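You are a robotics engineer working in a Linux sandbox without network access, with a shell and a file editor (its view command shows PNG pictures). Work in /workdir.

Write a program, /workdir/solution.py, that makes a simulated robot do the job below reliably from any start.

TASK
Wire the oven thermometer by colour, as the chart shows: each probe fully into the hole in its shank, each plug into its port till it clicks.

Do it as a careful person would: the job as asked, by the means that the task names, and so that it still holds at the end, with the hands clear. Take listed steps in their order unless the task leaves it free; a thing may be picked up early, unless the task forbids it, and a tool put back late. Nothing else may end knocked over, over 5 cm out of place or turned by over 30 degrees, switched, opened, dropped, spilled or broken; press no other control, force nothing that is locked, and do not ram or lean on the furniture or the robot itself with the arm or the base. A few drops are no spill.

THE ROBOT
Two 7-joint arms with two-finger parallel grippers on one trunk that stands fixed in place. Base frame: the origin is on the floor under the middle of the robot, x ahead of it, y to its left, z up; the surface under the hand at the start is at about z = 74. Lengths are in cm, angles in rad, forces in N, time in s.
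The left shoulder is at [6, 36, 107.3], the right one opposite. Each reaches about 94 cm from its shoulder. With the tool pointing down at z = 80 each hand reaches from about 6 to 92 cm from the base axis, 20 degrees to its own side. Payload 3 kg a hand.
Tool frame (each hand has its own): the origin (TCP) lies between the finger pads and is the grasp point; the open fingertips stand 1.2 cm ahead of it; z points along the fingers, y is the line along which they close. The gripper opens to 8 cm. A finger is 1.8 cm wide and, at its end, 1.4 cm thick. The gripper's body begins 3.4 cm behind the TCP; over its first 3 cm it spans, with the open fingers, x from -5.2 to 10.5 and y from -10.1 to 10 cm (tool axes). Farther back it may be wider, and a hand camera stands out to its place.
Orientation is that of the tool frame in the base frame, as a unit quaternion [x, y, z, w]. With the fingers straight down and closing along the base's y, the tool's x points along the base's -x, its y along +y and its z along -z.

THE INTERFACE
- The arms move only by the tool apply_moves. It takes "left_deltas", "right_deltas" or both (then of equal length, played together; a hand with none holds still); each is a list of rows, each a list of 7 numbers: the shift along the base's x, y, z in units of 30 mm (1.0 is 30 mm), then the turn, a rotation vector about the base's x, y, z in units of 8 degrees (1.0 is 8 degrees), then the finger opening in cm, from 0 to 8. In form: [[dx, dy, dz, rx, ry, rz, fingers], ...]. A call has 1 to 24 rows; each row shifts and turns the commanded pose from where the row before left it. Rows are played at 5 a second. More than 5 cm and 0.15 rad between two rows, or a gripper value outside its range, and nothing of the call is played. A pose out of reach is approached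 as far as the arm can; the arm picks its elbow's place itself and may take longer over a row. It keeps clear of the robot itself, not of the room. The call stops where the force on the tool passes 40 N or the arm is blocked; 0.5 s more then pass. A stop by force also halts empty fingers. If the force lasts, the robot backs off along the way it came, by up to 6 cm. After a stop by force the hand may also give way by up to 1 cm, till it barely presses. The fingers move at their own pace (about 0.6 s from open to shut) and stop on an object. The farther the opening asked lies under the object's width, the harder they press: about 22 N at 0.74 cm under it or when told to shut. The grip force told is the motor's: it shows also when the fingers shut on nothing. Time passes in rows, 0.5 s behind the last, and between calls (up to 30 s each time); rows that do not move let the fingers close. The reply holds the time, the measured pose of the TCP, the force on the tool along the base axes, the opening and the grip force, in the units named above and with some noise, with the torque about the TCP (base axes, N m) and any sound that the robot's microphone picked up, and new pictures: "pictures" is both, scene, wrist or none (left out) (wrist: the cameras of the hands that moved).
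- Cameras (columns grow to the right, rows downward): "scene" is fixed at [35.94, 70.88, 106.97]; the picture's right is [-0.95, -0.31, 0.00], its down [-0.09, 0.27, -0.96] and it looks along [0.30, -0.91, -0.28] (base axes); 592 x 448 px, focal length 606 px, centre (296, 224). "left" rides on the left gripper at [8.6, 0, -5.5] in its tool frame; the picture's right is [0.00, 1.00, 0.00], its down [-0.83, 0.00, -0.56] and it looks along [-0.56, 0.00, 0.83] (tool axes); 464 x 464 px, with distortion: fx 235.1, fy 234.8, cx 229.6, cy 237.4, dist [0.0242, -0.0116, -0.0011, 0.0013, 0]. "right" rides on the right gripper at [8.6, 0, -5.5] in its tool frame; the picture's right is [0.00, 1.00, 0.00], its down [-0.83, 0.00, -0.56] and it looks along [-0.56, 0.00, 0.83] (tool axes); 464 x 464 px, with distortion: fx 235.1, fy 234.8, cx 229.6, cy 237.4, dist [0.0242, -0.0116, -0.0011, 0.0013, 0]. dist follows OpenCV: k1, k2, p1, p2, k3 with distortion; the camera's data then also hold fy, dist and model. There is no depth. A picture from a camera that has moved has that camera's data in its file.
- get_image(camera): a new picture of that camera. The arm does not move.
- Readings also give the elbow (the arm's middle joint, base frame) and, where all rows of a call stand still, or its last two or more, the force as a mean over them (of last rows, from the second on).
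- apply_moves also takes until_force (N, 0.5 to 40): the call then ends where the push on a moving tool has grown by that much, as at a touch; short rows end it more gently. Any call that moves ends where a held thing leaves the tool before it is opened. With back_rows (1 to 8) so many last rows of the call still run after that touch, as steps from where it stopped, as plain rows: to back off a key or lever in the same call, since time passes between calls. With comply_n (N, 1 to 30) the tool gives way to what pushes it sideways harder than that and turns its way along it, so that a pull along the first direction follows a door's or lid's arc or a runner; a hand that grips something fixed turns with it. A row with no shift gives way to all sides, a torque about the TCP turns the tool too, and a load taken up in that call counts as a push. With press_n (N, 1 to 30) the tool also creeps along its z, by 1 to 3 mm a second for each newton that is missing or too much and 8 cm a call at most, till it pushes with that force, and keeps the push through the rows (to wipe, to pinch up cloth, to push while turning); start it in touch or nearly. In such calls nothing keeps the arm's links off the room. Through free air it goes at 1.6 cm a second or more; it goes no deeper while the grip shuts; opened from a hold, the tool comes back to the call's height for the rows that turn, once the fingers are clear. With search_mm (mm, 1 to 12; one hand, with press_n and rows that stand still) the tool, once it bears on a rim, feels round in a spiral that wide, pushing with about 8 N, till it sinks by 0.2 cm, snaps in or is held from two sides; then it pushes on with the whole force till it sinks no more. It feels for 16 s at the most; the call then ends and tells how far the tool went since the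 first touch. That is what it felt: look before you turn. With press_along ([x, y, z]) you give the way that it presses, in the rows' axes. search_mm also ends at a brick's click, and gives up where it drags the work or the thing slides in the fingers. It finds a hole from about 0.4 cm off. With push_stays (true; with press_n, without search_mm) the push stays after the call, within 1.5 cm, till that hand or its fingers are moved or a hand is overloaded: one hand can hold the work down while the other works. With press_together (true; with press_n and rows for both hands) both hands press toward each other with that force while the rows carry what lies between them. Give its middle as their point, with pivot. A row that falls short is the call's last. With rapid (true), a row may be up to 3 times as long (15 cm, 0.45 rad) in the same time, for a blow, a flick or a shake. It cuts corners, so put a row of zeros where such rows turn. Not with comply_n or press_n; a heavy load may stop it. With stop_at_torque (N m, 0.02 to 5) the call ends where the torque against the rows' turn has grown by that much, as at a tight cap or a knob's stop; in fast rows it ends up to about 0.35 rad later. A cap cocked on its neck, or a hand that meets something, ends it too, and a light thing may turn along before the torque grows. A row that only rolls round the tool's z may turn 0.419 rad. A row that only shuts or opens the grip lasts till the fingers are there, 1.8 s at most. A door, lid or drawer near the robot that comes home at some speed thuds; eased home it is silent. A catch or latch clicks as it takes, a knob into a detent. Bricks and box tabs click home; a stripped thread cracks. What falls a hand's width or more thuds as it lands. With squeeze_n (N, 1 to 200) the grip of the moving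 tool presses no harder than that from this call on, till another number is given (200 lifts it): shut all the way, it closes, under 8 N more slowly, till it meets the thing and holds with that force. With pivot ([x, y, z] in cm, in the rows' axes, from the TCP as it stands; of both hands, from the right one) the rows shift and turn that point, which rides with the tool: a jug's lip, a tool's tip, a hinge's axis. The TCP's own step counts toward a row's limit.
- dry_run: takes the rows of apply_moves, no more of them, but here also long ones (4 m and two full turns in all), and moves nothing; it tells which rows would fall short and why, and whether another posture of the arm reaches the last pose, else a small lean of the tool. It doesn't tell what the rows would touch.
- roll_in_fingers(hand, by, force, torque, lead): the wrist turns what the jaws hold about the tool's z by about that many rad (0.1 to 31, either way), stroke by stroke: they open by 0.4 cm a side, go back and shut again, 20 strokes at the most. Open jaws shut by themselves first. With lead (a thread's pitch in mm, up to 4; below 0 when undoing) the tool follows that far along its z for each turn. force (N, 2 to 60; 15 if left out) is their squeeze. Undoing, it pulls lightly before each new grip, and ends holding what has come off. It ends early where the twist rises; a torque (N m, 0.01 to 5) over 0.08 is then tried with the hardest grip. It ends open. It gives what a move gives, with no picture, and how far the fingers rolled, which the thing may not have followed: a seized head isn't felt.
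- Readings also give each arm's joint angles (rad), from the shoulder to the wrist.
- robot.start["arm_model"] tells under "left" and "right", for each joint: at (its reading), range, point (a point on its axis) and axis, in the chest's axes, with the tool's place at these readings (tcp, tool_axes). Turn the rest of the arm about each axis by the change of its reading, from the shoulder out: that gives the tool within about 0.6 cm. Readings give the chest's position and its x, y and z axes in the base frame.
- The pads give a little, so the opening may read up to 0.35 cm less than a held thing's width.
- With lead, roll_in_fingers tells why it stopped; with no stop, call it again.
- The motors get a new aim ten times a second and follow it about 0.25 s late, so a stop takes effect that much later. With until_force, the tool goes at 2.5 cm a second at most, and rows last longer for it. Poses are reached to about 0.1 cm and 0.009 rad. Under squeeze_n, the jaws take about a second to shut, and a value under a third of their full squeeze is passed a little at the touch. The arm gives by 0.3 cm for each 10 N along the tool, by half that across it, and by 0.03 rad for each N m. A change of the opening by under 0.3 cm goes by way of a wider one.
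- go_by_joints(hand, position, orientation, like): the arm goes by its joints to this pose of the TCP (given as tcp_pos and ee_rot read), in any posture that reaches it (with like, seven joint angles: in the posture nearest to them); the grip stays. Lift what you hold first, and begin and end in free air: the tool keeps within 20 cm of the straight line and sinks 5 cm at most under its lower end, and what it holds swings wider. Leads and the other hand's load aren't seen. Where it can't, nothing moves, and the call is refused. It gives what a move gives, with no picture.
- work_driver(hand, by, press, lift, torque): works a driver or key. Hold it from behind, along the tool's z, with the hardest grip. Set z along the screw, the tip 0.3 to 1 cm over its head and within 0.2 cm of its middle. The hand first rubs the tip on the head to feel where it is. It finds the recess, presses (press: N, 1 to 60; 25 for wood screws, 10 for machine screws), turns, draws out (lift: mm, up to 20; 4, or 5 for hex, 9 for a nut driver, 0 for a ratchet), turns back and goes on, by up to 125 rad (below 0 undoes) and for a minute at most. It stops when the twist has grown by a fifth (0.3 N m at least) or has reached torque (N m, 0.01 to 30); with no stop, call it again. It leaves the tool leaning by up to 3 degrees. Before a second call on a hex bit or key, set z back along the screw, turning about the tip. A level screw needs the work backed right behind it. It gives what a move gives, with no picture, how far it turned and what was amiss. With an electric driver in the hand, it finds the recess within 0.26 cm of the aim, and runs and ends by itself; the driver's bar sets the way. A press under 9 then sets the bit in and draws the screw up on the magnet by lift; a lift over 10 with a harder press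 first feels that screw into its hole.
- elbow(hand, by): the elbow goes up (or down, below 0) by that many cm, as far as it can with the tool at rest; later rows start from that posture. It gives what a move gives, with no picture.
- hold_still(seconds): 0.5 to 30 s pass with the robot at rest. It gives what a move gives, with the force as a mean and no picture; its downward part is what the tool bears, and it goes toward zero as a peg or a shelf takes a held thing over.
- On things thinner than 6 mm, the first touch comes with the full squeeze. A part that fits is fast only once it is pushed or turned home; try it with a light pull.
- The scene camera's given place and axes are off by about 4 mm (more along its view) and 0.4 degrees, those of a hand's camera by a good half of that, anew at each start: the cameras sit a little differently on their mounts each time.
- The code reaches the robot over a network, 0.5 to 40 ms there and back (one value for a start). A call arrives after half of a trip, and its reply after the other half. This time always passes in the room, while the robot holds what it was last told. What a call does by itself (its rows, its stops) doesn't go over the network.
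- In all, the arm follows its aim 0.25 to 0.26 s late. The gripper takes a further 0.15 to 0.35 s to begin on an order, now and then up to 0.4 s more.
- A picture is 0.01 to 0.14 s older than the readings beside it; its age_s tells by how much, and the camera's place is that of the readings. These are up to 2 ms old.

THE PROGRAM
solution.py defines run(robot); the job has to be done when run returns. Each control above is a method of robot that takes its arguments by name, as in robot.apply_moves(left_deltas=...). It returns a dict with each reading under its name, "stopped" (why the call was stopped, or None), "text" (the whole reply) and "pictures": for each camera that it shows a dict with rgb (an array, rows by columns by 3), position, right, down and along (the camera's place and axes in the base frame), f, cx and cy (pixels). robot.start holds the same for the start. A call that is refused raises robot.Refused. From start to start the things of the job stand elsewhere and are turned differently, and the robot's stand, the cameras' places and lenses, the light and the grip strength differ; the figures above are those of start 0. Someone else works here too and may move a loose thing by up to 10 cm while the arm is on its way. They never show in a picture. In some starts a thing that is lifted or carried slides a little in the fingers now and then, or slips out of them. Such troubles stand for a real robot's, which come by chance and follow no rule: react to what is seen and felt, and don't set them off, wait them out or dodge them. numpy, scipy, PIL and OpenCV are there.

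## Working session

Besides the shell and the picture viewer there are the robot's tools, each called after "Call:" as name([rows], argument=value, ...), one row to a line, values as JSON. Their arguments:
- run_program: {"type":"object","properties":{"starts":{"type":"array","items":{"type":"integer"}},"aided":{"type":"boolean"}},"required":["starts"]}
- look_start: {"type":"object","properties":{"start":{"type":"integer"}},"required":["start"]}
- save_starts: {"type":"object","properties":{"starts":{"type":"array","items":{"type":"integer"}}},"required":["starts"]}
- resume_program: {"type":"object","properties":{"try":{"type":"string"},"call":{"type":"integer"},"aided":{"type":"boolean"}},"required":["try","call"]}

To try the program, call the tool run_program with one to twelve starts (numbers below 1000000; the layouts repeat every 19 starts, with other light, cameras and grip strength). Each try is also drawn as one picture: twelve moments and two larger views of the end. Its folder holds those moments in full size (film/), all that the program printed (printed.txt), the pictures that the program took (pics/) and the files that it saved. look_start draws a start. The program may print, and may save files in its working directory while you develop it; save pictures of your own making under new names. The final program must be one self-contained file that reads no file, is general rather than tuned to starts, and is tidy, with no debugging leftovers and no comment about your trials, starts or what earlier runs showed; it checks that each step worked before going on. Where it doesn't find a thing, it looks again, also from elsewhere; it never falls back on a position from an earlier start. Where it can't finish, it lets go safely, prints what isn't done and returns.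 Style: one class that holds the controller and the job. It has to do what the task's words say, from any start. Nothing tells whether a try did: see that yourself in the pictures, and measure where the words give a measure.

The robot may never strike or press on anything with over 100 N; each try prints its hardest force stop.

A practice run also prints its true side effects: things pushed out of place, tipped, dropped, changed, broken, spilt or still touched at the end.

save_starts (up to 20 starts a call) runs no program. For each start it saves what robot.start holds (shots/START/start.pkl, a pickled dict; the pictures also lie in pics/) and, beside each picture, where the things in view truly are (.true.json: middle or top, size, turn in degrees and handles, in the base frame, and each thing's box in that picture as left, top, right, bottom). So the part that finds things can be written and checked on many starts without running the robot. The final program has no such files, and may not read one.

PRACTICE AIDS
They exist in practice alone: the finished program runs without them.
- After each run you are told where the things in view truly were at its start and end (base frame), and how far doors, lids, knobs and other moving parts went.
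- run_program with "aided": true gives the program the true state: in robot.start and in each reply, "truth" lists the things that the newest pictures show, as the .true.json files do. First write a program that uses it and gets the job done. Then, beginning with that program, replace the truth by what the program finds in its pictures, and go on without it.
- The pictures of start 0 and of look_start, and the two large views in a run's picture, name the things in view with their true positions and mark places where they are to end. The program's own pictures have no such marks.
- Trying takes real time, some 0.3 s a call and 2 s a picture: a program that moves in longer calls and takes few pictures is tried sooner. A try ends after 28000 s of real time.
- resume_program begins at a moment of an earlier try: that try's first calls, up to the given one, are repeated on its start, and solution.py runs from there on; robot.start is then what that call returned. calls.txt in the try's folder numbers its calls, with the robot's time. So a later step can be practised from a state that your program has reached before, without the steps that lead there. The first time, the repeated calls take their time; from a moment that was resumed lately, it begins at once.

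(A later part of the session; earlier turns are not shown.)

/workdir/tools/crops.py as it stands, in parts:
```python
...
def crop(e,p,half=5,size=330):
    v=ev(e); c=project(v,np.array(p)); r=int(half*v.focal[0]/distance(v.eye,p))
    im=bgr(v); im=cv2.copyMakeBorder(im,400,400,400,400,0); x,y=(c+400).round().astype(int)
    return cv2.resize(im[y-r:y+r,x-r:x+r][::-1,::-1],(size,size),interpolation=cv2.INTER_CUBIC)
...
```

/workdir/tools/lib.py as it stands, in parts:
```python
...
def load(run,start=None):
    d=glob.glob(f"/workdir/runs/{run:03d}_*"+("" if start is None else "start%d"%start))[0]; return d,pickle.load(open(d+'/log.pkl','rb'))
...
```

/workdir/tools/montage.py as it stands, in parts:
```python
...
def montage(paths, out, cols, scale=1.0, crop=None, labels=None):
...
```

```bash
cd /workdir && sed -n 481,1005p src/d_job.py
```

```text
    def room_between(self, start, end, held):
        """The least gap on the straight way between two poses, with a peg in the fingers."""
        carried = held.shoulder + np.outer(np.linspace(-GRIP[held.kind] - RELIEF, METAL[held.kind], 8), held.way)
        return min(self.clearance(between(start, end, share), 2 * RADIUS, held, carried=carried)
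                   for share in np.linspace(0, 1, 12))

    def take_pose(self, peg):
        """The leaning pose in which the flat peg is taken to be set in."""
        place = peg.shoulder - peg.way * self.TAKE_BEHIND[peg.kind]
        return np.array([*place[:2], self.table + 1.57]), yaw_of(-peg.way), -self.LEAN

    def can_take(self, hand, peg, room):
        pose = self.take_pose(peg)
        return (-100 < pose[1] * SIDE[hand] < 60 and self.within_arm(hand, self.high(pose)) and self.within_arm(hand, pose)
                and self.clearance(pose, self.OPEN, peg) > room)

    def strain(self, plug, tail):
        """How much a move of the plug's tail to this place risks pulling at a shank that its cord has caught on."""
        hole, back, now = self.holes[plug.colour], self.tin()[1], tail_of(plug)
        risks = []
        for other in self.holes.values():
            if distance(other, hole) < 1.5 * HOLE_PITCH and distance(other, now) < distance(hole, now) + 0.1:
                for catch in (other, other + back * 9 - UP * 3):
                    free = CORD - 3 - distance(catch, hole + UP * 5)
                    before, after = distance(catch, now), distance(catch, tail)
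                    risks.append(0.25 * max(0, after - before) + 1.5 * max(0, after - max(before, free)))
        return max(risks)

    def tug(self, peg, place):
        """By how much this move would pull at the standing probes near by, if one's cord were caught with the peg."""
        return max([0] + [distance(hole, place.shoulder) - distance(hole, peg.shoulder)
                          for colour, hole in self.holes.items()
                          if (colour, "probe") in self.seated and distance(hole, self.holes[peg.colour]) < 1.5 * HOLE_PITCH])

    def leashed(self, peg, place):
        """Where to end a move to this place, so that a cord caught with the peg still has slack."""
        rest = 1 - self.SLACK / max(self.tug(peg, place), self.SLACK)
        way = heading(yaw_of(place.way) + rest * wrapped(yaw_of(peg.way) - yaw_of(place.way)))
        return changed(place, shoulder=place.shoulder + rest * (peg.shoulder - place.shoulder) * [1, 1, 0], way=way)

    def in_the_way(self, peg, start, end):
        """How nearly the peg's cord, running from start to end, would lie over the other loose pegs."""
        return sum(max(0, 1 - segment_distance(grip_middle(other), start, end) / 3)
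                   for key, other in self.lying.items() if key != (peg.colour, peg.kind))

    def dragging(self, peg, place):
        """How much of the other cords the peg and its own would sweep sideways. A pull at a standing probe can roll
        its shank, so the cords of those count most."""
        anchor = tail_of(peg) - peg.way * 10
        lines = (np.vstack([np.linspace(tip_of(one), tail_of(one), 8), np.linspace(tail_of(one), anchor, 9)[1:]])
                 for one in (peg, place))
        swept = np.linspace(*lines, 25)
        areas = np.abs(np.cross(*np.gradient(swept, axis=(0, 1)))[..., 2])
        weights = [(colour != peg.colour) * (0.8 if (colour, "probe") in self.seated else 0.25) for colour in COLOURS]
        return float((areas * (self.on_map(self.cords, swept) @ weights)).sum())

    def moving_cost(self, hand, peg, place):
        """Favours a short move that leaves the cord straight behind the peg, on the hand's own side."""
        old, new = tail_of(peg), tail_of(place)
        anchor = old - peg.way * 10
        aside = (place.shoulder - self.row()[0])[1] * SIDE[hand]
        cost = 0.2 * distance(new, old) + 0.3 * max(0, 10 - distance(new, anchor)) + 3 * self.in_the_way(peg, old, new)
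        cost += (wrapped(yaw_of(place.way) - yaw_of(new - anchor)) / 35) ** 2 + 0.3 * max(0, 38 - place.shoulder[0])
        cost += self.dragging(peg, place) + 0.3 * max(0, 10 - aside)
        return cost + (self.strain(peg, new) if peg.kind == "plug" and (peg.colour, "probe") in self.seated else 0)

    def free_places(self, hand, peg, penalties=(), sprung=0.0):
        """For each heading, the best place where the peg lies clear and well for the hand, also if its cord turns it
        a little, or by as much as it has `sprung` before. The penalties are functions of the place."""
        middle = self.row()[0]
        bed = box_points(np.arange(-GRIP[peg.kind] - RELIEF - 1, METAL[peg.kind] + 0.5, 0.8), (-1.2, 0, 1.2), [0])
        places = []
        for yaw in np.array([-75, -55, -35, -15, 5, 25]) * SIDE[hand]:
            way = -heading(yaw)
            spread = bed @ np.array([way, np.cross(UP, way), UP])
            options = []
            for x, y in itertools.product(np.arange(-21, 8, 1.5), np.arange(-8, 36, 1.5)):
                shoulder = np.array([middle[0] + x, middle[1] + y * SIDE[hand], self.table + RADIUS])
                gap = min(self.on_map(layer, shoulder + spread).min() for layer in (self.cord_gap, self.clutter_gap))
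                if gap > 0.2:
                    place = changed(peg, shoulder=shoulder, way=way)
                    cost = self.moving_cost(hand, peg, place) + 3 * max(0, 1 - gap)
                    options.append((cost + sum(penalty(place) for penalty in penalties), place))
            places += itertools.islice(
                ((cost, place) for cost, place in sorted(options, key=lambda option: option[0])
                 if self.known_distance(place.shoulder + spread).min() > 1
                 and self.within_arm(self.nearest_hand(hand, peg), (place.shoulder, 0, 0))
                 and all(self.can_take(hand, changed(place, way=-heading(yaw + turn)), room)
                         for turn, room in ((0, 1.2), (-12, 0.4), (12, 0.4), (sprung, 0.4)))), 1)
        return sorted(places, key=lambda option: option[0])

    # ---------------------------------------------------------------------------------------------- handling

    def lower(self, hand, pose, force=4.0):
        """Goes the last way down to the pose, gently; gives how far above it the hand ended."""
        place, yaw, tilt = pose
        if self.tcp(hand)[2] > place[2] + 1.6:
            self.move(hand, (place + UP * 1.2, yaw, tilt), step=0.5, until_force=force + 2)
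        if self.tcp(hand)[2] < place[2] + 1.6:
            self.move(hand, pose, step=0.2, until_force=force)
        return self.tcp(hand)[2] - place[2]

    def back_away(self, hand):
        """Opens the fingers a little and rises."""
        if self.opening[hand] < self.OPEN:
            self.grip(hand, self.OPEN)
        self.shift(hand, UP * 4, step=1.3)

    def pinches(self, hand, peg, view):
        """Ways to pinch the peg from above, by its grip or its metal, the best first. Fingers that close a little askew
        turn the peg; a cord that lies close beside it is caught with it."""
        parts = (np.arange(0.1 - GRIP[peg.kind], 0, 0.3), 2.2), (np.arange(1.1, METAL[peg.kind] + 0.1, 0.3), 1.5)
        spots, openings, crowding, underfoot = np.hstack([
            [spots, np.full(len(spots), opening), self.crowding(view, peg, spots, opening),
             self.underfoot(view, peg, spots, opening)] for spots, opening in parts])
        dev("crowding", crowding.round(1), underfoot.round(1))  # DEV
        best = {}
        for (spot, opening, caught, blocked), turn, skew, tilt in itertools.product(
                zip(spots, openings, crowding > 0.4, underfoot > 0.35), range(-360, 361, 180), (0, 15, -15), (0, 20, -20)):
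            place, way = peg.shoulder + peg.way * spot, Rotation.from_rotvec(UP * skew, degrees=True).apply(peg.way)
            cost = 4 * caught + 5 * blocked + 2 * np.max(crowding * np.exp(-np.abs(spots - spot) / 1.5))
            cost += 5 * sum(distance(place, failed) < 0.9 for failed in self.failed_pinches)
            cost += 0.15 * abs(spot + GRIP[peg.kind] / 2) + 0.6 * (spot > 0) + abs(skew) / 8
            tips = max(place[2] - (0.26 if caught else 0.36) - abs(tilt) / 120, self.table + 0.1)
            reach = 1.2 * np.cos(np.radians(tilt)) + 0.9 * abs(np.sin(np.radians(tilt)))
            pose = np.array([*place[:2], tips + reach]), yaw_of(-peg.way) + turn + skew, tilt
            if wrist_turns_to(hand, pose[1]) and self.within_arm(hand, pose):
                gap = self.clearance(pose, opening, peg, clutter=False)
                cost += abs(pose[1]) / 120 + abs(tilt) / 30 + 6 * max(0, 0.7 - gap)
                if (turn, tilt) not in best or cost < best[turn, tilt].cost:
                    best[turn, tilt] = SimpleNamespace(cost=cost, spot=spot, opening=float(opening), pose=pose, caught=caught,
                                                       place=place, peg=changed(peg, shoulder=place - way * spot, way=way))
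        return sorted(best.values(), key=lambda pinch: pinch.cost)

    def plan_move(self, hand, mover, peg, view, shunned, least, sprung):
        """The best pinch that the mover reaches, with the pose in which it lays the peg down and the peg's new place."""
        pinches = self.pinches(mover, peg, view)
        penalties = [lambda place: 3 * max(0, least - distance(place.shoulder, shunned))]
        if pinches and pinches[0].caught:
            penalties.append(lambda place: 0.7 * self.tug(peg, place))
        plans = []
        for pinch, (cost, place), more in itertools.product(pinches, self.free_places(hand, peg, penalties, sprung),
                                                            (0, -360, 360)):
            place = self.leashed(pinch.peg, place) if pinch.caught else place
            turn = wrapped(yaw_of(place.way) - yaw_of(pinch.peg.way)) + more
            above = pinch.pose[0][2] - pinch.place[2] + 0.06
            down = place.shoulder + place.way * pinch.spot + UP * above, pinch.pose[1] + turn, pinch.pose[2]
            if abs(turn) < 240 and wrist_turns_to(mover, down[1]):
                cost += 6 * max(0, 0.7 - self.clearance(down, pinch.opening, peg, clutter=False))
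                plans.append((pinch.cost + cost + (abs(down[1]) + abs(turn)) / 120, pinch, down, place))
        for _, pinch, down, place in sorted(plans, key=lambda plan: plan[0])[:12]:
            if self.reaches(mover, [*self.way_to(mover, pinch.pose), at_height(down, down[0][2] + 4), down]):
                return pinch, down, place
        dev("no plan", len(plans))  # DEV
        return None

    def relocate(self, hand, peg, view, shunned, least, sprung=0.0):
        """Pinches the peg from above and lays it down ready for this hand, if possible at least this far from the
        shunned point. Gives the new place, or None."""
        mover = self.nearest_hand(hand, peg)
        plan = self.plan_move(hand, mover, peg, view, shunned, least, sprung)
        if plan is None:
            return None
        pinch, down, place = plan
        pose, self.opening[mover] = pinch.pose, pinch.opening
        laid = (self.travel(mover, at_height(pose, pose[0][2] + 4)) and self.lower(mover, pose) < 0.3
                and self.grip(mover, 0.0, comply_n=12) > 0.12)
        dev("relocate", pinch.spot, pose, down, laid, self.reading[mover + "_grip_width"])  # DEV
        pinch.caught and dev("CAUGHT")  # DEV
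        if laid:
            held = in_tool(pinch.peg, pose[0], tool_axes(pose[1], pose[2]))
            for lift, room in ((1.8, 0.5), (4, 1.2), (7, 1.5), (11, 2), (16, 0)):
                over = [at_height(end, pose[0][2] + lift) for end in (pose, down)]
                if self.room_between(*over, held) > room:
                    break
            dev("lift", lift)  # DEV
            self.taken = peg
            self.move(mover, *over, at_height(down, min(over[1][0][2], down[0][2] + 3)), step=1.2)
            laid = self.holds(mover) and self.lower(mover, down, 3.0) < 1
        if not laid:
            self.failed_pinches.append(pinch.place)
        self.back_away(mover)
        return place if laid else None

    def take(self, hand, peg):
        """Takes the flat peg with the leaning hand; gives how it lies in the tool frame, or None."""
        pose = self.take_pose(peg)
        self.opening[hand] = self.OPEN
        above = at_height(pose, pose[0][2] + 4)
        there = distance(self.tcp(hand), above[0]) < 1.5 or self.travel(hand, above)
        if there and self.lower(hand, pose) < 0.22 and 1.0 < self.grip(hand, 0.0) < 1.4:
            peg = self.refit_flat([self.look(hand)], peg)
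            held = in_tool(peg, self.tcp(hand), self.axes(hand))
            shoulder, way = held.shoulder, held.way
            dev("took", self.reading[hand + "_grip_width"], peg.rating, shoulder, way, dev_error(peg))  # DEV
            if peg.rating > 0.5 and abs(shoulder[1]) < 0.25 and abs(way[1]) < 0.08:
                return changed(peg, shoulder=shoulder * [1, 0, 1], way=unit(way * [1, 0, 1]))
        dev("take failed", self.tcp(hand) - pose[0], self.reading[hand + "_grip_width"])  # DEV
        self.back_away(hand)
        return None

    def fetch(self, hand, colour, kind):
        """Finds the peg, frees it if need be and takes it; gives how it lies in the tool frame, or None."""
        laid, failed = None, False
        for _ in range(7):
            peg, view = self.sight(hand, colour, kind, laid)
            if peg is None:
                break
            spots = np.linspace(-GRIP[kind] - 1, 0.45 - self.TAKE_BEHIND[kind], 4)
            crowded = self.crowding(view, peg, spots, 2.8).max() > 0.4
            flat = abs(peg.way[2]) < 1e-3 and abs(peg.shoulder[2] - self.table - RADIUS) < 1e-3
            handy = flat and self.nearest_hand(hand, peg) == hand and self.can_take(hand, peg, 0.4)
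            dev("found", colour, kind, 0, peg.rating, peg.shoulder, yaw_of(-peg.way), dev_error(peg), "crowding", self.crowding(view, peg, spots, 2.8), "flat", flat, "handy", handy)  # DEV
            if handy and not crowded and not failed and self.reaches(hand, [self.take_pose(peg)]):
                held = self.take(hand, peg)
                if held:
                    return held
                laid, failed = None, True
            else:
                sprung = np.clip(1.3 * wrapped(yaw_of(peg.way) - yaw_of(laid.way)), -60, 60) if laid else 0.0
                laid, failed = self.relocate(hand, peg, view, peg.shoulder, 8 if crowded else 3, sprung), False
        return None

    def uncover(self, hand, colour):
        """Draws loose leads away whose cords lie around this hole, so that its probe neither pinches nor pins them."""
        hole = self.holes[colour]
        loose = [(owner, other) for owner, colours in self.shares() for other in colours
                 if other != colour and (other, "probe") not in self.seated]
        for _ in range(3 if loose else 0):
            view = self.look_at(hand, hole, 0, -10, 19)
< truncated lines 231-252 >
...      Pegs come from the hand's own side, but an inner probe comes from the front, down a long, slanting lane: so the
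        outer probe, which stands by then, keeps its cord from the bones. As a cord arches the way the fingers point,
        they point outward where there is room for that, and it trails beside the hole."""
        best, course, lanes = {"probe": -45, "plug": -62}[held.kind], None, [5]
        inner = {one: colours[0] for one, colours in self.shares()}
        if held.kind == "probe" and held.colour == inner[hand]:
            ahead = yaw_of(self.tin()[1])
            best = ahead * SIDE[hand] + (-5 if (inner[other_hand(hand)], "probe") in self.seated else 22)
            course, lanes = ahead - 22 * SIDE[hand], [19, 15, 11, 5]
        best, options = best + outward, []
        for yaw in (best + np.arange(-54, 60, 6)) * SIDE[hand]:
            seat = self.over_socket(held, yaw, -METAL[held.kind])
            body = seat[0] + BODY_POINTS @ tool_axes(*seat[1:]).T
            options.append((abs(yaw * SIDE[hand] - best) / 40 - 2 * min(self.known_distance(body).min(), 1.0), yaw, seat))
        options.sort(key=lambda option: option[0])
        for (_, yaw, seat), lane in itertools.product(options[:10], lanes if by_lane else [0]):
            hover = self.over_socket(held, yaw, self.HOVER)
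            gate = hover[0] - heading(yaw if course is None else course) * lane, *hover[1:]
            for height in np.linspace(hover[0][2] + 0.5, max(hover[0][2] + 0.5, self.table + 17.5), 4):
                path = [at_height(self.pose(hand), height), at_height(gate, height)]
                if self.room_between(*path, held) > 2:
                    break
            if self.reaches(hand, [*path, hover, seat]):
                dev("carry", height - self.table, yaw, lane)  # DEV
                return [*path, hover]
        return None

    def draw_out(self, hand, held):
        """Lifts the peg a little; draws a probe forward, out from under any cord that lies across its own."""
        start = at_height(self.pose(hand), self.tcp(hand)[2] + 1.8)
        ends = [(start[0] - heading(start[1]) * far, *start[1:]) for far in (7, 5, 3) if held.kind == "probe"]
        clear = (end for end in ends if self.within_arm(hand, self.high(end)) and self.room_between(start, end, held) > 0.5)
        self.move(hand, start, *itertools.islice(clear, 1), step=1.0)

    def side_view(self, hand, held):
        """A view of the held peg from the side, taken by the other hand, which then goes away again; or None."""
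        watcher = other_hand(hand)
        target = self.tcp(hand) + self.axes(hand) @ held.shoulder
        holder = hand_points(self.pose(hand), 2 * RADIUS)
        start = self.pose(watcher)
        self.opening[watcher] = 8.0
        for turn, away in itertools.product((115, 102, 125, 90, 78, 68), (26, 29, 32)):
            yaw = self.pose(hand)[1] + turn * SIDE[hand]
            rise = np.radians(min({"probe": 22, "plug": 13}[held.kind], turn - 60))
            eye = target + away * (UP * np.sin(rise) - heading(yaw) * np.cos(rise))
            pose = eye - tool_axes(yaw, 24) @ CAMERA_PLACE, yaw, 24
            path = [self.high(pose), pose]
            way = [between(start, path[0], share) for share in np.linspace(0, 1, 8)] + [pose]
            gap = min(cdist(hand_points(on_way, 8), holder).min() for on_way in way)
            if gap > 3.5 and self.clearance(pose, 8, held) > 2 and self.reaches(watcher, path):
                dev("watch", away, turn, gap)  # DEV
                view = self.look(watcher) if self.move(watcher, *path) else None
                self.park(watcher)
                return view
        dev("no watcher")  # DEV
        return None

    def refit_held(self, hand, own, aside, held):
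        """How the peg lies in the fingers now, or None if it has slipped too far to be set in."""
        tcp, axes = self.tcp(hand), self.axes(hand)
        before = changed(held, shoulder=tcp + axes @ held.shoulder, way=axes @ held.way)
        aside and dev_watch(self, hand, held)  # DEV
        peg = aside and fit_held(own, aside, before)
        dev("fitheld", peg and (peg.rating, peg.outline, np.degrees(np.arcsin(np.cross(before.way, peg.way) @ axes[:, 1])), (tip_of(peg) - tip_of(before)) @ np.column_stack([np.cross(axes[:, 1], UP), axes[:, 1], UP]), dev_error(peg)))  # DEV
        if peg and peg.rating > 0.4 and peg.outline > 0.2:
            turn = np.degrees(distance(peg.way, before.way))
            way = unit(before.way + trust(turn, {"probe": 1, "plug": 4}[held.kind]) * (peg.way - before.way))
            peg = changed(peg, way=way, shoulder=peg.shoulder + (peg.way - way) * METAL[held.kind] / 2)
        else:
            peg = refine_peg([own], before, [(before.way, np.zeros(3))], 0.4)
        held = in_tool(peg, tcp, axes)
        pitch = np.degrees(np.arctan2(held.way[0], held.way[2]))
        behind = held.shoulder @ held.way
        dev("held", peg.rating, pitch, behind, self.reading[hand + "_grip_width"])  # DEV
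        return held if peg.rating > 0.2 and -14 < pitch - self.LEAN < 9 and behind > 1.55 else None

    def recheck_socket(self, view, colour, kind, least, error):
        """Corrects the socket's place if the view, with its usual error, shows it this clearly; tells whether it did."""
        known = self.socket(colour, kind)
        place, quality = fit_hole(view, known, 1.2) if kind == "probe" else fit_disc(view, colour, known)
        dev("socket", quality, place - known)  # DEV
        if quality > least:
            known += (place - known) * trust(distance(place, known), error)
        return quality > least

    def aim(self, hand, held, yaw):
        """Brings the tip to just over its socket; tells whether it got there without touching anything."""
        place, yaw, tilt = self.over_socket(held, yaw, 0.3)
        if not self.move(hand, (place + UP * 0.3, yaw, tilt), step=0.5, until_force=4):
            return False
        for _ in range(3):
            self.move(hand, (place, yaw, tilt), until_force=4)
            if np.linalg.norm(self.tip_offset(hand, held)[:2]) < 0.03:
                break
        dev("aimed", self.tip_offset(hand, held))  # DEV
        return True

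    def push(self, hand, deep, force, step=0.2):
        """Goes down by at most this much, till the tool pushes with this force; tells whether it met that force."""
        self.shift(hand, -UP * deep, step=step, until_force=float(max(force - self.force(hand)[2], 2)))
        return bool(self.reading["stopped"])

    def enter(self, hand, held, feel):
        """Lowers the tip into its socket, feeling round by this many mm if it meets the rim; tells whether it is in."""
        probe = held.kind == "probe"
        self.push(hand, self.tip_offset(hand, held)[2] + 1.4, 6 if probe else 3, 0.15)
        depth = -self.tip_offset(hand, held)[2]
        dev("met", self.tip_offset(hand, held)[:2], depth, self.force(hand))  # DEV
        if depth > (0.9 if probe else 0.36):
            return True
        if feel and depth > -0.2:
            self.rest(hand, 5, press_n=13, press_along=[0, 0, -1], search_mm=feel)
            dev("searched", self.tip_offset(hand, held)[:2], -self.tip_offset(hand, held)[2], self.snapped, self.force(hand))  # DEV
        return self.snapped or (1.0 if probe else 0.55) < -self.tip_offset(hand, held)[2] < METAL[held.kind] + 0.5

    def press_home(self, hand, held):
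        """Presses the peg down till it snaps in, at last with a higher grip; tells whether it is in its socket."""
        resisted = False
        for force in (15, 21, 26):
            room = self.tip_offset(hand, held)[2] + METAL[held.kind] + 0.9
            if not self.snapped and room > 0.05:
                resisted |= self.push(hand, room, force)
                dev("pushed", self.tip_offset(hand, held)[:2], -self.tip_offset(hand, held)[2], self.snapped, self.force(hand))  # DEV
        if resisted and not self.snapped:
            self.ease_off(hand)
            self.grip(hand, 2.0)
            self.shift(hand, UP * 0.6)
            self.grip(hand, 0.0)
            self.push(hand, 1.6, 26)
            dev("regripped", self.tip_offset(hand, held), self.snapped, self.force(hand))  # DEV
        return resisted or self.snapped

    def set_in(self, hand, held):
        """Carries the held peg to its socket and presses it in; tells whether it is in."""
        self.draw_out(hand, held)
        self.snapped = False
        colour, kind = held.colour, held.kind
        feels = {"probe": [0, 0, 0, 2], "plug": [3, 4, 4]}[kind]
        by_lane, outward, looked, missed = True, 0, 0, 0
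        while missed < len(feels):
            path = self.approach(hand, held, by_lane, outward)
            if path is None or not self.move(hand, *path, step=2.2) or self.reading[hand + "_grip_width"] < 0.9:
                break
            yaw = path[-1][1]
            own, aside = self.look(hand), self.side_view(hand, held)
            held = self.refit_held(hand, own, aside, held)
            if held is None:
                break
            seen = (self.recheck_socket(own, colour, kind, 0.7, 0.045)
                    or aside is not None and self.recheck_socket(aside, colour, kind, 0.6, 0.2)
                    or self.recheck_socket(own, colour, kind, 0.55, 0.2))
            by_lane = kind == "probe" and outward < 20 and cord_over(own, colour, self.holes[colour], 1.0)
            if by_lane:
                dev("swing")  # DEV
                outward += 14
            elif not seen and looked <= missed:
                self.check_sockets(hand)
                looked += 1
            elif self.aim(hand, held, yaw) and self.enter(hand, held, feels[missed]) and self.press_home(hand, held):
                offset = self.tip_offset(hand, held)
                self.socket(colour, kind)[:2] += offset[:2]
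                self.seated[colour, kind] = self.snapped and -offset[2] > METAL[kind] - 0.15
                return True
            else:
                self.shift(hand, UP * (self.HOVER - self.tip_offset(hand, held)[2]), step=1.0)
                missed += 1
        return False

    def ease_off(self, hand):
        """Gives way till the hand no longer presses on anything."""
        for _ in range(3):
            self.rest(hand, 2)
            dev("ease", self.force(hand))  # DEV
            if np.linalg.norm(self.force(hand)) < 3:
                break
            axes = self.axes(hand)
            give = axes @ (self.force(hand) @ axes * [0.015, 0.015, 0.03])
            self.send(hand, [[*map(float, give / 3), 0.0, 0.0, 0.0, self.opening[hand]]])

    def let_go(self, hand):
        """Leaves the seated peg backward along the fingers."""
        self.ease_off(hand)
        self.grip(hand, 2.3)
        self.shift(hand, -6 * self.axes(hand)[:, 2], step=1.2)

    def put_down(self, hand):
        """Lays what the hand holds flat again, in a free place near where it was."""
        if self.holds(hand):
            places = self.free_places(hand, self.taken)
            place, yaw, tilt = self.take_pose(places[0][1] if places else self.taken)
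            self.travel(hand, (place + UP * 5, yaw, tilt), step=2.0)
            self.lower(hand, (place + UP * 0.05, yaw, tilt), 2.0)
        self.back_away(hand)

    # ------------------------------------------------------------------------------------------ the whole job

    def connect(self, hand, colour, kind):
        if kind == "probe":
            self.uncover(hand, colour)
        held = self.fetch(hand, colour, kind)
        if held is None:
            return
        self.taken = self.lying.pop((colour, kind))
        if self.set_in(hand, held):
            self.let_go(hand)
        else:
            self.put_down(hand)
        dev("RESULT", colour, kind, (colour, kind) in self.seated, bool(self.seated.get((colour, kind))))  # DEV

    def shares(self):
        """Each hand with its two colours, the inner one first."""
        order = sorted(COLOURS, key=lambda colour: self.holes[colour][1])
        return ("left", order[2:]), ("right", order[1::-1])

    def wire(self):
        """Sets in the pegs that are still loose: the probes from the outside inward, then the plugs the other way."""
        for kind, (hand, colours) in itertools.product(KINDS, self.shares()):
            loose = [colour for colour in colours if (colour, kind) not in self.seated]
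            if loose and self.seated:
                self.opening[hand] = 8.0
                self.check_sockets(hand)
            for colour in loose[::-1] if kind == "probe" else loose:
                for _ in range(3):
                    if (colour, kind) not in self.seated and (kind == "probe" or (colour, "probe") in self.seated):
                        self.connect(hand, colour, kind)

    def review(self):
        """Looks whether the pegs stand in their sockets. Counts those as loose again whose sockets show empty."""
        unseen = set(self.seated)
        for yaw, hand in itertools.product((-15, -45, 15), HANDS[::-1]):
            if unseen:
                self.opening[hand] = 8.0
                middle, back = self.row()
                view = self.look_at(hand, middle + back * 4 + UP * 2, yaw * SIDE[hand], 22, 29)
                unseen = {key for key in unseen if not stands(view, *key, self.socket(*key))}
                dev("review", sorted(unseen))  # DEV
        for key in unseen:
            if self.recheck_socket(self.look_at("left", self.socket(*key), 0, -5, 22), *key, 0.55, 0.2):
                del self.seated[key]
        return unseen

    def report(self, unseen):
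        faults = []
        for kind, colour in itertools.product(KINDS, COLOURS):
            if (colour, kind) not in self.seated:
                faults.append(f"the {colour} {kind} is not in")
            elif not self.seated[colour, kind]:
                faults.append(f"the {colour} {kind} is in, but may not be fully home")
            elif (colour, kind) in unseen:
                faults.append(f"the {colour} {kind} snapped home, but was not seen standing at the end")
        print("Not done: " + "; ".join(faults) + "." if faults else "Done: all four probes and plugs are in.")

    def work(self):
        if not (self.find_thermometer() and any(self.calibrate() for _ in range(3))):
            print("Not done: the thermometer and the shanks were not found; nothing was wired.")
            return
        unseen = set()
        try:
            for _ in range(2):
                self.wire()
                unseen = self.review()
                if len(self.seated) == len(KINDS) * len(COLOURS):
                    break
        except self.robot.Refused as refusal:
            print("The robot refused a move:", refusal)
            for hand in HANDS:
                self.put_down(hand)
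        for hand in HANDS:
            self.park(hand)
        self.report(unseen)


def run(robot):
    Wiring(robot).work()
```

```bash
cd /workdir && cat tools/replay.py tools/crops.py tools/brief.py tools/dev.py tools/resume.py tools/build.sh tools/moved.py; cat tools/lib.py; ls runs runs/024* | head -60
```

```text
__name__='x'
exec(open('/workdir/tools/top.py').read())
exec(open('/workdir/src/d_job.py').read())
import re
def dev(*a): pass
def job_at(L,call):
    """Wiring as it was just after the look of this call; maps rebuilt from search and inspect views."""
    J=Wiring(SimpleNamespace(start={'chest position':[0,0,107.3]}))
    for e in L:
        if e['call']>call: break
        if e['holes']:
            J.ports,J.holes,J.table,J.lying=e['ports'],e['holes'],e['table'],dict(e['lying']); J.seated={k:True for k in e['seated']}
            if any(k in e['tag'] for k in('<search','inspect')): J.update_map(ev(e))
            last=e
    J.reading=last['read']
    return J,last
def found(d):
    for l in open(d+'/dev.txt'):
        w=l.split()
        if len(w)>4 and w[2]=='found':
            m=re.search(r'\[([^\]]*)\] (\S+)',l.split('] ',1)[1]); sh=np.array(list(map(float,m.group(1).split())))
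            yield int(w[0][1:]),SimpleNamespace(colour=w[3],kind=w[4],shoulder=sh,way=-heading(float(m.group(2))),rating=float(w[6])),l
def strip(run,start,lo,hi,cols=5,size=300,tags=None):
    d,L=load(run,start); ims=[];lab=[]
    for e in L:
        if lo<=e['call']<=hi and (not tags or any(t in e['tag'] for t in tags)):
            ims.append(cv2.resize(bgr(ev(e))[::-1,::-1],(size,size),interpolation=cv2.INTER_AREA)); lab.append(f"{e['call']} {e['cam'][0]} {e['tag'][:18]}")
    montage(ims,'/workdir/view/a.png',cols,1.0,None,labels=lab)
exec(open('/workdir/tools/replay.py').read())
def crop(e,p,half=5,size=330):
    v=ev(e); c=project(v,np.array(p)); r=int(half*v.focal[0]/distance(v.eye,p))
    im=bgr(v); im=cv2.copyMakeBorder(im,400,400,400,400,0); x,y=(c+400).round().astype(int)
    return cv2.resize(im[y-r:y+r,x-r:x+r][::-1,::-1],(size,size),interpolation=cv2.INTER_CUBIC)
def hovers(run):
    for d in sorted(glob.glob(f'/workdir/runs/{run:03d}_*')):
        L=pickle.load(open(d+'/log.pkl','rb'))
        for i,e in enumerate(L):
            if e['tag'].startswith('set_in') and len(e['seated'])<4 and i+1<len(L) and 'watch' in L[i+1]:
                yield int(d.split('start')[-1]),e,L[i+1],L[i+1]['watch']
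import sys,glob,re
for d in sorted(glob.glob(f'/workdir/runs/{int(sys.argv[1]):03d}_*')):
    if len(sys.argv)>2 and not d.endswith('start'+sys.argv[2]): continue
    print('==',d.split('/')[-1]); row=[]
    for l in open(d+'/dev.txt'):
        l=l.rstrip(); k=l.split()[2] if l.startswith('[') and len(l.split())>2 else ''
        n=re.findall(r'-?\d+\.?\d*',l.split('] ',1)[-1]); c=l.split()[0][1:] if l else ''
        if k=='found': w=l.split(); row.append(f"{c}:{w[3][0]}{w[4][1]} {w[6]}"+(' CROWD' if max(map(float,re.search(r'crowding \[(.*?)\]',l).group(1).split()))>.4 else '')+(' NOTFLAT' if 'flat False' in l else ''))
        elif k=='relocate': row.append('reloc'+('' if ' True ' in l else 'FAIL')+n[-1])
        elif k=='took': row.append(f'took{n[0]}')
        elif k=='held': row.append(f'p{float(n[1])-45:+.1f}b{n[2]}')
        elif k=='fitheld': row.append('fit'+(f'{n[0]}/{n[1]}/{n[2]}' if n else 'None'))
        elif k=='watch': row.append(f'W{n[0]}/{abs(float(n[1])):.0f}/{float(n[2]):.0f}')
        elif k=='aimed': row.append(f'aim{(float(n[0])**2+float(n[1])**2)**.5:.2f}')
        elif k=='ahead': row.append(f'{c}:AHEAD'+(f'{float(n[0]):.1f}({float(n[1]):.0f},{float(n[2]):.0f})' if n else 'None'))
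        elif k=='socket': row.append(f'sock{n[0]}/{(float(n[1])**2+float(n[2])**2)**.5:.2f}')
        elif k=='met': row.append(f'met{n[2]}')
        elif k in('searched','pushed','pressed'): row.append(f'{k[:4]}({(float(n[0])**2+float(n[1])**2)**.5:.2f},{n[2]},{float(n[-1]):.0f}N)')
        elif k=='RESULT': print(' '.join(row),l.split()[1],'' if l.endswith('True True') else 'FAILED '+l[-12:]); row=[]
        elif k in('fit','crowding','posture'): pass
        elif k in('lift','carry'): row.append(k[0].upper()+'/'.join('%.0f'%float(x) for x in n))
        elif k=='ease': row.append('e%.0f'%sum(float(x)**2 for x in n)**.5)
        elif k=='calibrated': print('table',n[0])
        elif k=='depth': row.append('depth')
        else: row.append('<'+l[:int(sys.argv[3]) if len(sys.argv)>3 else 130]+'>')
    print(' '.join(row))


# ======================================================================== development only
import pickle, time, traceback, sys
np.set_printoptions(precision=2, suppress=True, linewidth=220)
DEV = SimpleNamespace(log=[], truth={}, calls=0, job=None, out=None, maps=0)
CAP = 1500
def dev_held(job, hand, view, peg):
    DEV.log[-1]['held'] = peg
def dev_watch(job, hand, held):
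    tcp, axes = job.tcp(hand), job.axes(hand)
    DEV.log[-1]['watch'] = changed(held, shoulder=tcp + axes @ held.shoulder, way=axes @ held.way)
def _fmt(a):
    if isinstance(a, (float, np.floating)): return f"{a:.2f}"
    if isinstance(a, (tuple, list)): return "(" + " ".join(_fmt(x) for x in a) + ")"
    return str(a)
def dev(*a):
    t = DEV.job.reading["time"] if DEV.job else 0
    DEV.out.write(f"[{DEV.calls} {t:.0f}s] " + " ".join(_fmt(x) for x in a) + "\n"); DEV.out.flush()
def dev_view(job, hand, reply):
    DEV.log.append(dict(call=DEV.calls, tag=sys._getframe(2).f_code.co_name + "<" + sys._getframe(3).f_code.co_name, cam=hand, pic=reply["pictures"][hand], truth=reply.get("truth"),
                        read={k: v for k, v in reply.items() if k not in ("pictures", "text", "truth")}, mount=job.mount[hand].copy(),
                        table=job.table, ports=job.ports and {k: v.copy() for k, v in job.ports.items()}, holes=job.holes and {k: v.copy() for k, v in job.holes.items()}, seated=set(job.seated), lying=dict(job.lying)))
def dev_error(peg):
    t = DEV.truth.get(peg.colour + " " + peg.kind)
    if t is None: return ""
    c = peg.shoulder - peg.way * (0.7 if peg.kind == "probe" else 1.1)
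    return f"err{c - t['centre']} tilt{t['tilt']} yaw{t['yaw']}"
def dev_calibrated(job):
    dev("calibrated table", job.table, job.row()[0], np.array(list(job.holes.values())).ravel())
def dev_map(job, view):
    im = np.ascontiguousarray(sample(view, view.rgb, job.map_grid)[..., ::-1].astype(np.uint8))
    im[job.clutter] = im[job.clutter] // 2 + np.array([100, 0, 100], np.uint8); c = job.cords.any(-1); im[c] = im[c] // 2 + 120
    for p in job.lying.values():
        a, b = [tuple(((p.shoulder + p.way * k - job.map_grid[0, 0])[:2] / job.MAP_STEP).astype(int)) for k in (METAL[p.kind], -GRIP[p.kind])]
        cv2.line(im, a, b, (0, 0, 0), 1)
    cv2.imwrite(f"map_{DEV.calls:03d}.jpg", im)
class Spy:
    def __init__(s, robot): s._r = robot
    def __getattr__(s, name):
        f = getattr(s._r, name)
        if name in ("start", "Refused"): return f
        def call(**kw):
            DEV.calls += 1
            if DEV.job.reading['time'] > CAP: raise RuntimeError('time cap')
            rep = f(**kw)
            if rep.get("truth") is not None and rep.get("pictures"):
                for t in rep["truth"]:
                    o = DEV.truth.get(t["name"])
                    if o and "centre" in t and any(k in t["name"] for k in ("shank", "thermometer")) and distance(o["centre"], t["centre"]) > 0.6: dev("MOVED", t["name"], np.subtract(t["centre"], o["centre"]))
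                    DEV.truth[t["name"]] = t
            if rep.get("stopped") and "until_force" not in kw and "press_n" not in kw: dev("STOP", rep["stopped"][:200])
            heard = [l for l in rep["text"].split("\n") if "heard" in l]
            if heard and "snap" not in heard[0]: dev("HEARD", heard)
            return rep
        return call
def run(robot):
    DEV.out = open("dev.txt", "w")
    DEV.job = job = Wiring(Spy(robot))
    try:
        job.work()
    except Exception:
        print(traceback.format_exc()[-300:]); DEV.out.write(traceback.format_exc())
    finally:
        dev("end cpu", time.process_time())
        pickle.dump(DEV.log, open("log.pkl", "wb"))
# resume.py RUN START CALL 'code': dev build whose run() restores the logged state and executes code (job, held = last held peg)
import sys; A=sys.argv[1:]
exec(open('/workdir/tools/replay.py').read())
import base64,zlib,subprocess
d,L=load(int(A[0]),int(A[1])); call=int(A[2]); J,e=job_at(L,call)
st={k:v for k,v in vars(J).items() if k not in('robot','reading','map_grid','clutter_gap','cord_gap')}
st['mount']={h:[x for x in L if x['cam']==h][-1]['mount'] for h in HANDS}
W=[x for x in L if 'watch' in x]; w=min(W,key=lambda x:abs(x['call']-call))
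hand=other_hand(w['cam']); held=in_tool(w['watch'],np.array(w['read'][hand+'_tcp_pos']),Rotation.from_quat(w['read'][hand+'_ee_rot']).as_matrix())
S0=pickle.load(open('/workdir/shots/0/start.pkl','rb'))
blob=base64.b64encode(zlib.compress(pickle.dumps((st,held,J.map_grid[240,240],{h:S0[h+'_joint angles'] for h in HANDS})))).decode()
subprocess.run(['/workdir/tools/build.sh','dev'])
s=open('/workdir/solution.py').read()
code='\n'.join('        '+l for l in A[3].split('\n'))
s=s.replace('        job.work()\n',f'''        import base64, zlib, __main__
        st, held, mid, home = pickle.loads(zlib.decompress(base64.b64decode("{blob}")))
        vars(job).update(st); job.map_grid = level_grid(mid, 60, job.MAP_STEP); job.taken = held
        job.clutter_gap, job.cord_gap = (cv2.distanceTransform((~m).astype(np.uint8), cv2.DIST_L2, 5) * job.MAP_STEP for m in (job.clutter, job.cords.any(-1)))
        job.reading = dict(robot.start)
        for h in HANDS:
            job.opening[h] = 0.0 if job.reading[h + "_finger_force"] > 5 else round(job.reading[h + "_grip_width"], 1) - 0.1; robot.start[h + "_joint angles"] = home[h]
        globals()["CAP"] += job.reading["time"]
{code}
''')
open('/workdir/solution.py','w').write(s)
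#!/bin/bash
# build.sh dev | final
cd /workdir
if [ "$1" = final ]; then cat src/[a-d]_*.py | grep -v '# DEV$' > solution.py; else cat src/[a-d]_*.py tools/dev.py > solution.py; fi
python3 -m py_compile solution.py && wc -l solution.py
exec(open('/workdir/tools/lib.py').read())
for run in map(int,sys.argv[1:]):
    for d in sorted(glob.glob(f'/workdir/runs/{run:03d}_*')):
        L=pickle.load(open(d+'/log.pkl','rb')); first={};last={}
        for e in L:
            for t in e['truth'] or []:
                if 'centre' in t: first.setdefault(t['name'],t); last[t['name']]=t
        out=[]
        for n,t in first.items():
            if any(k in n for k in('probe','plug')): continue
            dd=distance(t['centre'],last[n]['centre']); dy=wrapped((last[n].get('yaw') or 0)-(t.get('yaw') or 0)); dt=(last[n].get('tilt') or 0)-(t.get('tilt') or 0)
            if dd>0.3 or abs(dy)>3 or abs(dt)>3: out.append(f'{n[:12]} {dd:.1f}cm {dy:.0f}deg tilt{dt:.0f}')
        e=L[10]; p=L[-1]['ports']; h=[x for x in L if x['holes']][5]['holes']
        print(d.split('/')[-1], 'yport-rhole',(p['yellow']-h['red'])[:2].round(1), 'gport-bhole',(p['green']-h['blue'])[:2].round(1), '|', '; '.join(out))
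import sys,os,pickle,json,glob,time
import numpy as np, cv2
np.set_printoptions(precision=2,suppress=True,linewidth=200)
exec('\n'.join(open(f).read() for f in sorted(glob.glob('/workdir/src/[a-c]_*.py'))))
sys.path.insert(0,'/workdir/tools')
from montage import montage
def vw(pic,read,h,mount=np.zeros(6)):
    return make_view(pic,np.array(read[h+'_tcp_pos']),Rotation.from_quat(read[h+'_ee_rot']).as_matrix(),read[h+'_grip_width'],mount)
def start_views(n):
    S=pickle.load(open(f'/workdir/shots/{n}/start.pkl','rb')); T={}
    for f in glob.glob(f'/workdir/shots/{n}/pics/*.true.json'):
        for t in json.load(open(f))['things']: T[t['name']]=t
    return {h:vw(S['pictures'][h],S,h) for h in HANDS},T
def draw_peg(im,view,peg,col=(255,255,255),s=1):
    a,b,c=[tuple(np.round(project(view,peg.shoulder+peg.way*k)*s).astype(int)) for k in (METAL[peg.kind],0,-GRIP[peg.kind])]
    cv2.line(im,a,b,(255,0,255),1); cv2.line(im,b,c,col,1); cv2.putText(im,f'{peg.kind[:2]}{peg.rating:.2f}',(c[0]+4,c[1]),0,.4,col,1)
def bgr(view): return np.ascontiguousarray(view.rgb[...,::-1].astype(np.uint8))
def dev(*a): print(*a)
def load(run,start=None):
    d=glob.glob(f"/workdir/runs/{run:03d}_*"+("" if start is None else "start%d"%start))[0]; return d,pickle.load(open(d+'/log.pkl','rb'))
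def ev(e): return vw(e['pic'],e['read'],e['cam'],e['mount'])
def at(L,call): return min(L,key=lambda e:abs(e['call']-call))
def show(items,cols=4,scale=1.0,crop=None):
    E=[]
    for run,start,calls in items:
        d,L=load(run,start); E+=[(start,at(L,c)) for c in calls]
    montage([e['pic']['rgb'][...,::-1].copy() for _,e in E],'/workdir/view/a.png',cols,scale,crop,labels=[f"s{s} {e['call']} {e['tag']}" for s,e in E])
runs:
002_start0
003_start0
004_start0
005_start0
006_start8
007_start13
007_start2
007_start6
007_start8
008_start0
008_start1
008_start10
008_start11
008_start12
008_start14
008_start15
008_start3
008_start4
008_start5
008_start7
008_start9
009_start11
009_start12
009_start14
009_start2
009_start3
009_start9
010_start11
010_start12
010_start14
010_start2
010_start3
010_start9
011_start0
011_start10
011_start11
011_start14
011_start15
011_start16
011_start17
011_start18
011_start2
011_start3
011_start5
011_start6
012_start2
013_start2
014_start2
015_start2
016_start9
017_start19
017_start20
017_start21
017_start22
017_start23
017_start26
017_start27
017_start28
017_start30
```

```bash
cd /workdir && sed -n 708,735p src/d_job.py; python3 tools/brief.py 24 70; python3 tools/brief.py 24 39;python3 tools/brief.py 24 41
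```

```text
                 if other != colour and (other, "probe") not in self.seated]
        for _ in range(3 if loose else 0):
            view = self.look_at(hand, hole, 0, -10, 19)
            over = [(owner, other) for owner, other in loose if cord_over(view, other, hole, 1.7)]
            dev("uncover", colour, over)  # DEV
            peg, view = self.sight(*over[0], "probe", None) if over else (None, None)
            if peg is None:
                break
            self.relocate(over[0][0], peg, view, hole, distance(hole, peg.shoulder) + 9)

    # -------------------------------------------------------------------------------------------- setting in

    def over_socket(self, held, yaw, height):
        """The pose that holds the peg upright with its tip this high over its socket."""
        tilt = float(np.clip(np.degrees(np.arctan2(held.way[0], held.way[2])), self.LEAN - 12, self.LEAN + 5))
        return self.socket(held.colour, held.kind) + UP * height - tool_axes(yaw, tilt) @ tip_of(held), yaw, tilt

    def tip_offset(self, hand, held):
        """Where the held peg's tip is, seen from its socket."""
        return self.tcp(hand) + self.axes(hand) @ tip_of(held) - self.socket(held.colour, held.kind)

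    def approach(self, hand, held, by_lane, outward):
        """The lowest clear way to over the socket, with the roomiest heading in reach.

        Pegs come from the hand's own side, but an inner probe comes from the front, down a long, slanting lane: so the
        outer probe, which stands by then, keeps its cord from the bones. As a cord arches the way the fingers point,
        they point outward where there is room for that, and it trails beside the hole."""
        best, course, lanes = {"probe": -45, "plug": -62}[held.kind], None, [5]
== 024_start70
table 73.98
<[29 60s] uncover red ((left yellow))> reloc1.15 L2 <[45 89s] uncover red ()> 49:rr 0.84 reloc1.12 L2 61:rr 0.94 took1.13 C17/-45/5 W26/115/5 fit0.68/0.58/0.64 p+0.5b3.00 sock0.70/0.09 sock0.27/0.97 sock0.70/0.09 aim0.02 met1.30 push(0.06,3.56,2N) e1 153s] 
<[84 157s] uncover yellow ()> 90:yr 0.91 took1.15 C17/22/19 W29/78/4 fit0.52/0.51/-1.01 p-0.2b3.05 sock0.81/0.07 aim0.05 met0.03 C17/22/0 W29/78/4 fit0.49/0.52/3.42 p+2.9b3.01 sock0.80/0.01 aim0.02 met1.29 push(0.14,3.62,1N) e1 226s] 
<[130 238s] uncover blue ()> depth 138:br 0.53 reloc1.15 L2 150:br 0.81 took1.13 C17/45/5 W26/115/4 fit0.63/0.37/1.69 p+1.2b3.00 sock0.41/0.11 sock0.63/0.02 aim0.05 met0.10 C17/45/0 W26/115/5 fit0.63/0.30/-0.20 p+1.2b3.03 sock0.32/0.72 sock0.68/0.04 aim0.08 met1.38 push(0.09,3.35,2N) <[184 327s] short right ([75.52 -9.82 82.02] 44.69 46.52) ([75.55 -9.81 82.93] 44.61 46.44) (-0.25 0.99 0.64 1.82 -0.20 -0.18 -0.61> push(0.11,3.59,18N) e18 e11 e10 335s] 
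196:gr 0.75 CROWD reloc0.26 L2 208:gr 0.95 took1.17 C17/5/19 W29/102/6 fit0.74/0.55/-0.08 p-0.1b2.98 sock0.76/0.06 aim0.08 met1.38 push(0.04,3.54,1N) e2 405s] 
238:yl 0.94 took1.15 C11/-62/5 W26/115/6 fit0.50/0.48/3.05 p+1.5b1.92 sock1.00/0.10 aim0.02 met0.10 sear(0.06,1.37,1N) e0 452s] 
262:rl 0.93 took1.13 C11/-62/5 W26/115/6 fit0.59/0.50/-0.63 p-0.1b1.97 sock1.00/0.13 aim0.03 met0.38 push(0.07,1.43,1N) e2 493s] 
depth 294:gl 0.70 CROWD relocFAIL1.57 303:gl 0.74 CROWD relocFAIL2.15 <[307 543s] CAUGHT> depth 317:gl 0.70 CROWD reloc1.15 L2 <[329 581s] MOVED green-tied lamb shank [-0.6 -2.1 -0.2]> 329:gl 0.95 took1.16 C11/62/5 W26/115/6 fit0.43/0.59/-5.28 p-3.5b1.86 sock1.00/0.40 aim0.04 met-0.01 sear(0.42,0.07,9N) C13/62/0 W26/115/6 fit0.38/0.55/-8.73 p-3.5b1.87 sock1.00/0.45 aim0.01 met0.03 sear(0.21,0.12,9N) C11/62/0 W26/115/6 fit0.39/0.53/-6.93 p-3.5b1.77 sock1.00/0.02 aim0.08 met0.01 sear(0.02,0.06,7N) 709s] FAILED  False False
386:gl 0.97 CROWD reloc1.18 L2 398:gl 0.95 took1.20 C11/62/5 W26/115/6 fit0.42/0.55/-5.01 p-3.3b1.94 sock1.00/0.06 aim0.06 met0.02 sear(0.20,1.40,1N) e1 774s] 
425:bl 0.80 took1.15 C11/62/5 W26/115/6 fit0.50/0.37/2.85 p+0.8b1.74 sock1.00/0.40 aim0.02 met0.23 sear(0.03,1.34,1N) e1 815s] 
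<[447 819s] review ((green probe) (yellow plug))> <[450 827s] review ((green probe))> <[453 834s] review ((green probe))> <[456 841s] review ((green probe))> <[459 849s] review ((green probe))> <[462 858s] review ((green probe))> sock0.37/0.50 <[465 865s] end cpu 34.75>
== 024_start39
table 73.99
<[29 61s] uncover red ()> 33:rr 0.98 took1.15 C17/-45/5 W26/115/4 fit0.70/0.71/0.99 p+0.3b3.03 sock0.85/0.02 aim0.04 met1.37 push(0.03,3.67,1N) e1 106s] 
<[58 110s] uncover yellow ()> 62:yr 0.93 reloc1.13 L2 74:yr 1.00 took1.15 C17/21/19 W29/78/4 fit0.63/0.54/1.69 p+1.5b3.10 sock0.83/0.04 aim0.04 met1.45 push(0.07,3.64,0N) e1 179s] 
<[102 190s] uncover blue ()> 106:br 0.82 reloc1.17 L2 118:br 0.88 took1.16 C17/45/5 W26/115/4 fit0.59/0.29/1.72 p+1.2b2.95 sock0.89/0.02 aim0.01 met1.38 push(0.10,3.57,1N) e1 254s] 
143:gr 0.96 took1.16 C17/4/19 W29/102/6 fit0.64/0.50/-0.26 p+0.2b2.97 sock0.82/0.02 aim0.07 met1.34 push(0.03,3.56,1N) e1 303s] 
173:yl 0.99 took1.25 C11/-62/5 W26/115/6 fit0.58/0.46/-2.25 p-0.1b1.97 sock0.78/0.03 aim0.07 met0.15 sear(0.36,1.23,0N) push(0.37,1.26,2N) push(0.38,1.28,2N) e4 e4 e1 366s] 
205:rl 0.90 reloc1.13 L2 217:rl 0.98 took1.17 C11/-62/5 W26/115/6 fit0.57/0.63/-0.42 p+0.2b1.98 sock1.00/0.43 aim0.09 met0.06 sear(0.28,1.38,2N) e1 437s] 
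246:gl 0.92 took1.15 C11/62/5 W26/115/6 fit0.62/0.45/-0.25 p-0.2b1.86 sock1.00/0.01 aim0.03 met0.09 sear(0.01,1.41,1N) e2 488s] 
271:bl 0.86 took1.15 C11/62/5 W26/115/6 fit0.66/0.31/-0.77 p-0.3b1.92 sock1.00/0.03 aim0.01 met0.29 sear(0.06,1.37,0N) e1 533s] 
<[296 536s] review ()> <[297 540s] end cpu 17.92>
== 024_start41
table 74.01
<[29 60s] uncover red ()> 33:rr 0.99 took1.15 C17/-45/5 W26/115/4 fit0.61/0.62/3.62 p+3.7b2.73 sock0.85/0.04 aim0.01 met0.02 C17/-45/0 W26/115/5 fit0.64/0.56/-0.28 p+3.7b2.80 sock0.85/0.04 aim0.01 met1.19 push(0.02,2.02,-0N) <[66 118s] short left ([71.38 10.89 81.83] -45.00 49.13) ([71.42 10.81 82.79] -45.10 49.68) (-0.42 1.03 0.87 1.99 0.24 -0.33 -1.16)> push(0.17,3.53,17N) e17 e12 e8 126s] 
<[76 130s] uncover yellow ()> 80:yr 0.73 CROWD reloc0.28 L2 92:yr 0.96 took1.12 C17/17/19 W29/78/4 fit0.61/0.46/1.97 p+1.6b2.98 sock0.80/0.02 aim0.02 met1.32 push(0.04,3.60,1N) e1 195s] 
<[119 212s] uncover blue ()> 123:br 0.88 took1.14 C17/45/5 W26/115/4 fit0.70/0.31/2.25 p+1.5b2.90 sock0.79/0.07 aim0.03 met1.34 push(0.04,3.54,2N) e2 255s] 
148:gr 0.96 reloc1.15 L2 160:gr 1.00 took1.13 C17/-0/19 W29/102/6 fit0.74/0.58/-2.83 p-2.6b3.07 sock0.64/0.06 sock0.43/0.01 sock0.64/0.06 aim0.12 met0.08 C17/-0/0 W29/102/6 fit0.75/0.59/-0.39 p-2.6b3.08 sock0.70/0.07 aim0.02 met0.09 C17/-0/0 W29/102/6 fit0.69/0.58/4.64 p+1.8b2.95 sock0.69/0.03 sock0.44/0.05 sock0.69/0.03 aim0.06 met1.28 push(0.01,3.60,1N) e1 362s] 
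216:yl 0.99 took1.16 C11/-62/5 W26/115/6 fit0.56/0.54/4.79 p+3.0b1.94 sock1.00/0.06 aim0.02 met0.56 <[233 405s] short left ([59.29  3.52 78.25] -61.98 47.55) ([59.3   3.51 79.15] -62.06 48.00) (-0.33 1.00 0.74 2.21 -0.31 -0.39 -0.7> push(0.06,1.40,14N) e16 e8 e5 413s] 
245:rl 0.79 took1.18 C11/-62/5 W26/115/6 fit0.56/0.63/-2.97 p-1.3b1.92 sock0.88/0.08 aim0.01 met0.54 push(0.07,1.22,1N) push(0.09,1.22,2N) push(0.12,1.19,4N) e5 e1 461s] FAILED g True False
279:gl 0.94 reloc1.09 L2 291:gl 1.00 took1.14 C11/62/5 W26/115/6 fit0.59/0.52/-3.04 p-1.0b1.78 sock1.00/0.02 aim0.02 met0.49 push(0.04,1.30,0N) e1 535s] 
316:bl 0.91 took1.12 C11/62/5 W26/115/6 fit0.61/0.39/-1.83 p-0.3b1.88 sock0.78/0.05 aim0.01 met0.46 push(0.03,1.34,0N) e1 576s] 
<[339 580s] review ()> <[340 583s] end cpu 18.80>
```

```bash
cd /workdir && cat > /tmp/t1.py <<'E'
exec(open('/workdir/tools/crops.py').read())
ims=[];lab=[]
for s,lo,hi,key in((39,173,215,('yellow','plug')),(41,245,285,('red','plug')),(70,150,190,('blue','probe'))):
    d,L=load(24,s)
    E=[e for e in L if lo<=e['call']<=hi and (e['tag'].startswith('set_in') or 'side_view' in e['tag'])]
    print([(e['call'],e['tag']) for e in E])
    E=E[:2]+[L[-1]]+[L[-2]]
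    for e in E:
        p=(E[0]['ports'] if key[1]=='plug' else E[0]['holes'])[key[0]]
        ims.append(crop(e,p,5,360)); lab.append(f"s{s} {e['call']} {e['tag'][:14]}")
montage(ims,'/workdir/view/a.png',4,1.0,None,labels=lab)
E
python3 /tmp/t1.py
```

```text
[(182, 'set_in<connect'), (185, 'side_view<set_in')]
[(254, 'set_in<connect'), (257, 'side_view<set_in')]
[(160, 'set_in<connect'), (163, 'side_view<set_in'), (173, 'set_in<connect'), (176, 'side_view<set_in')]
```

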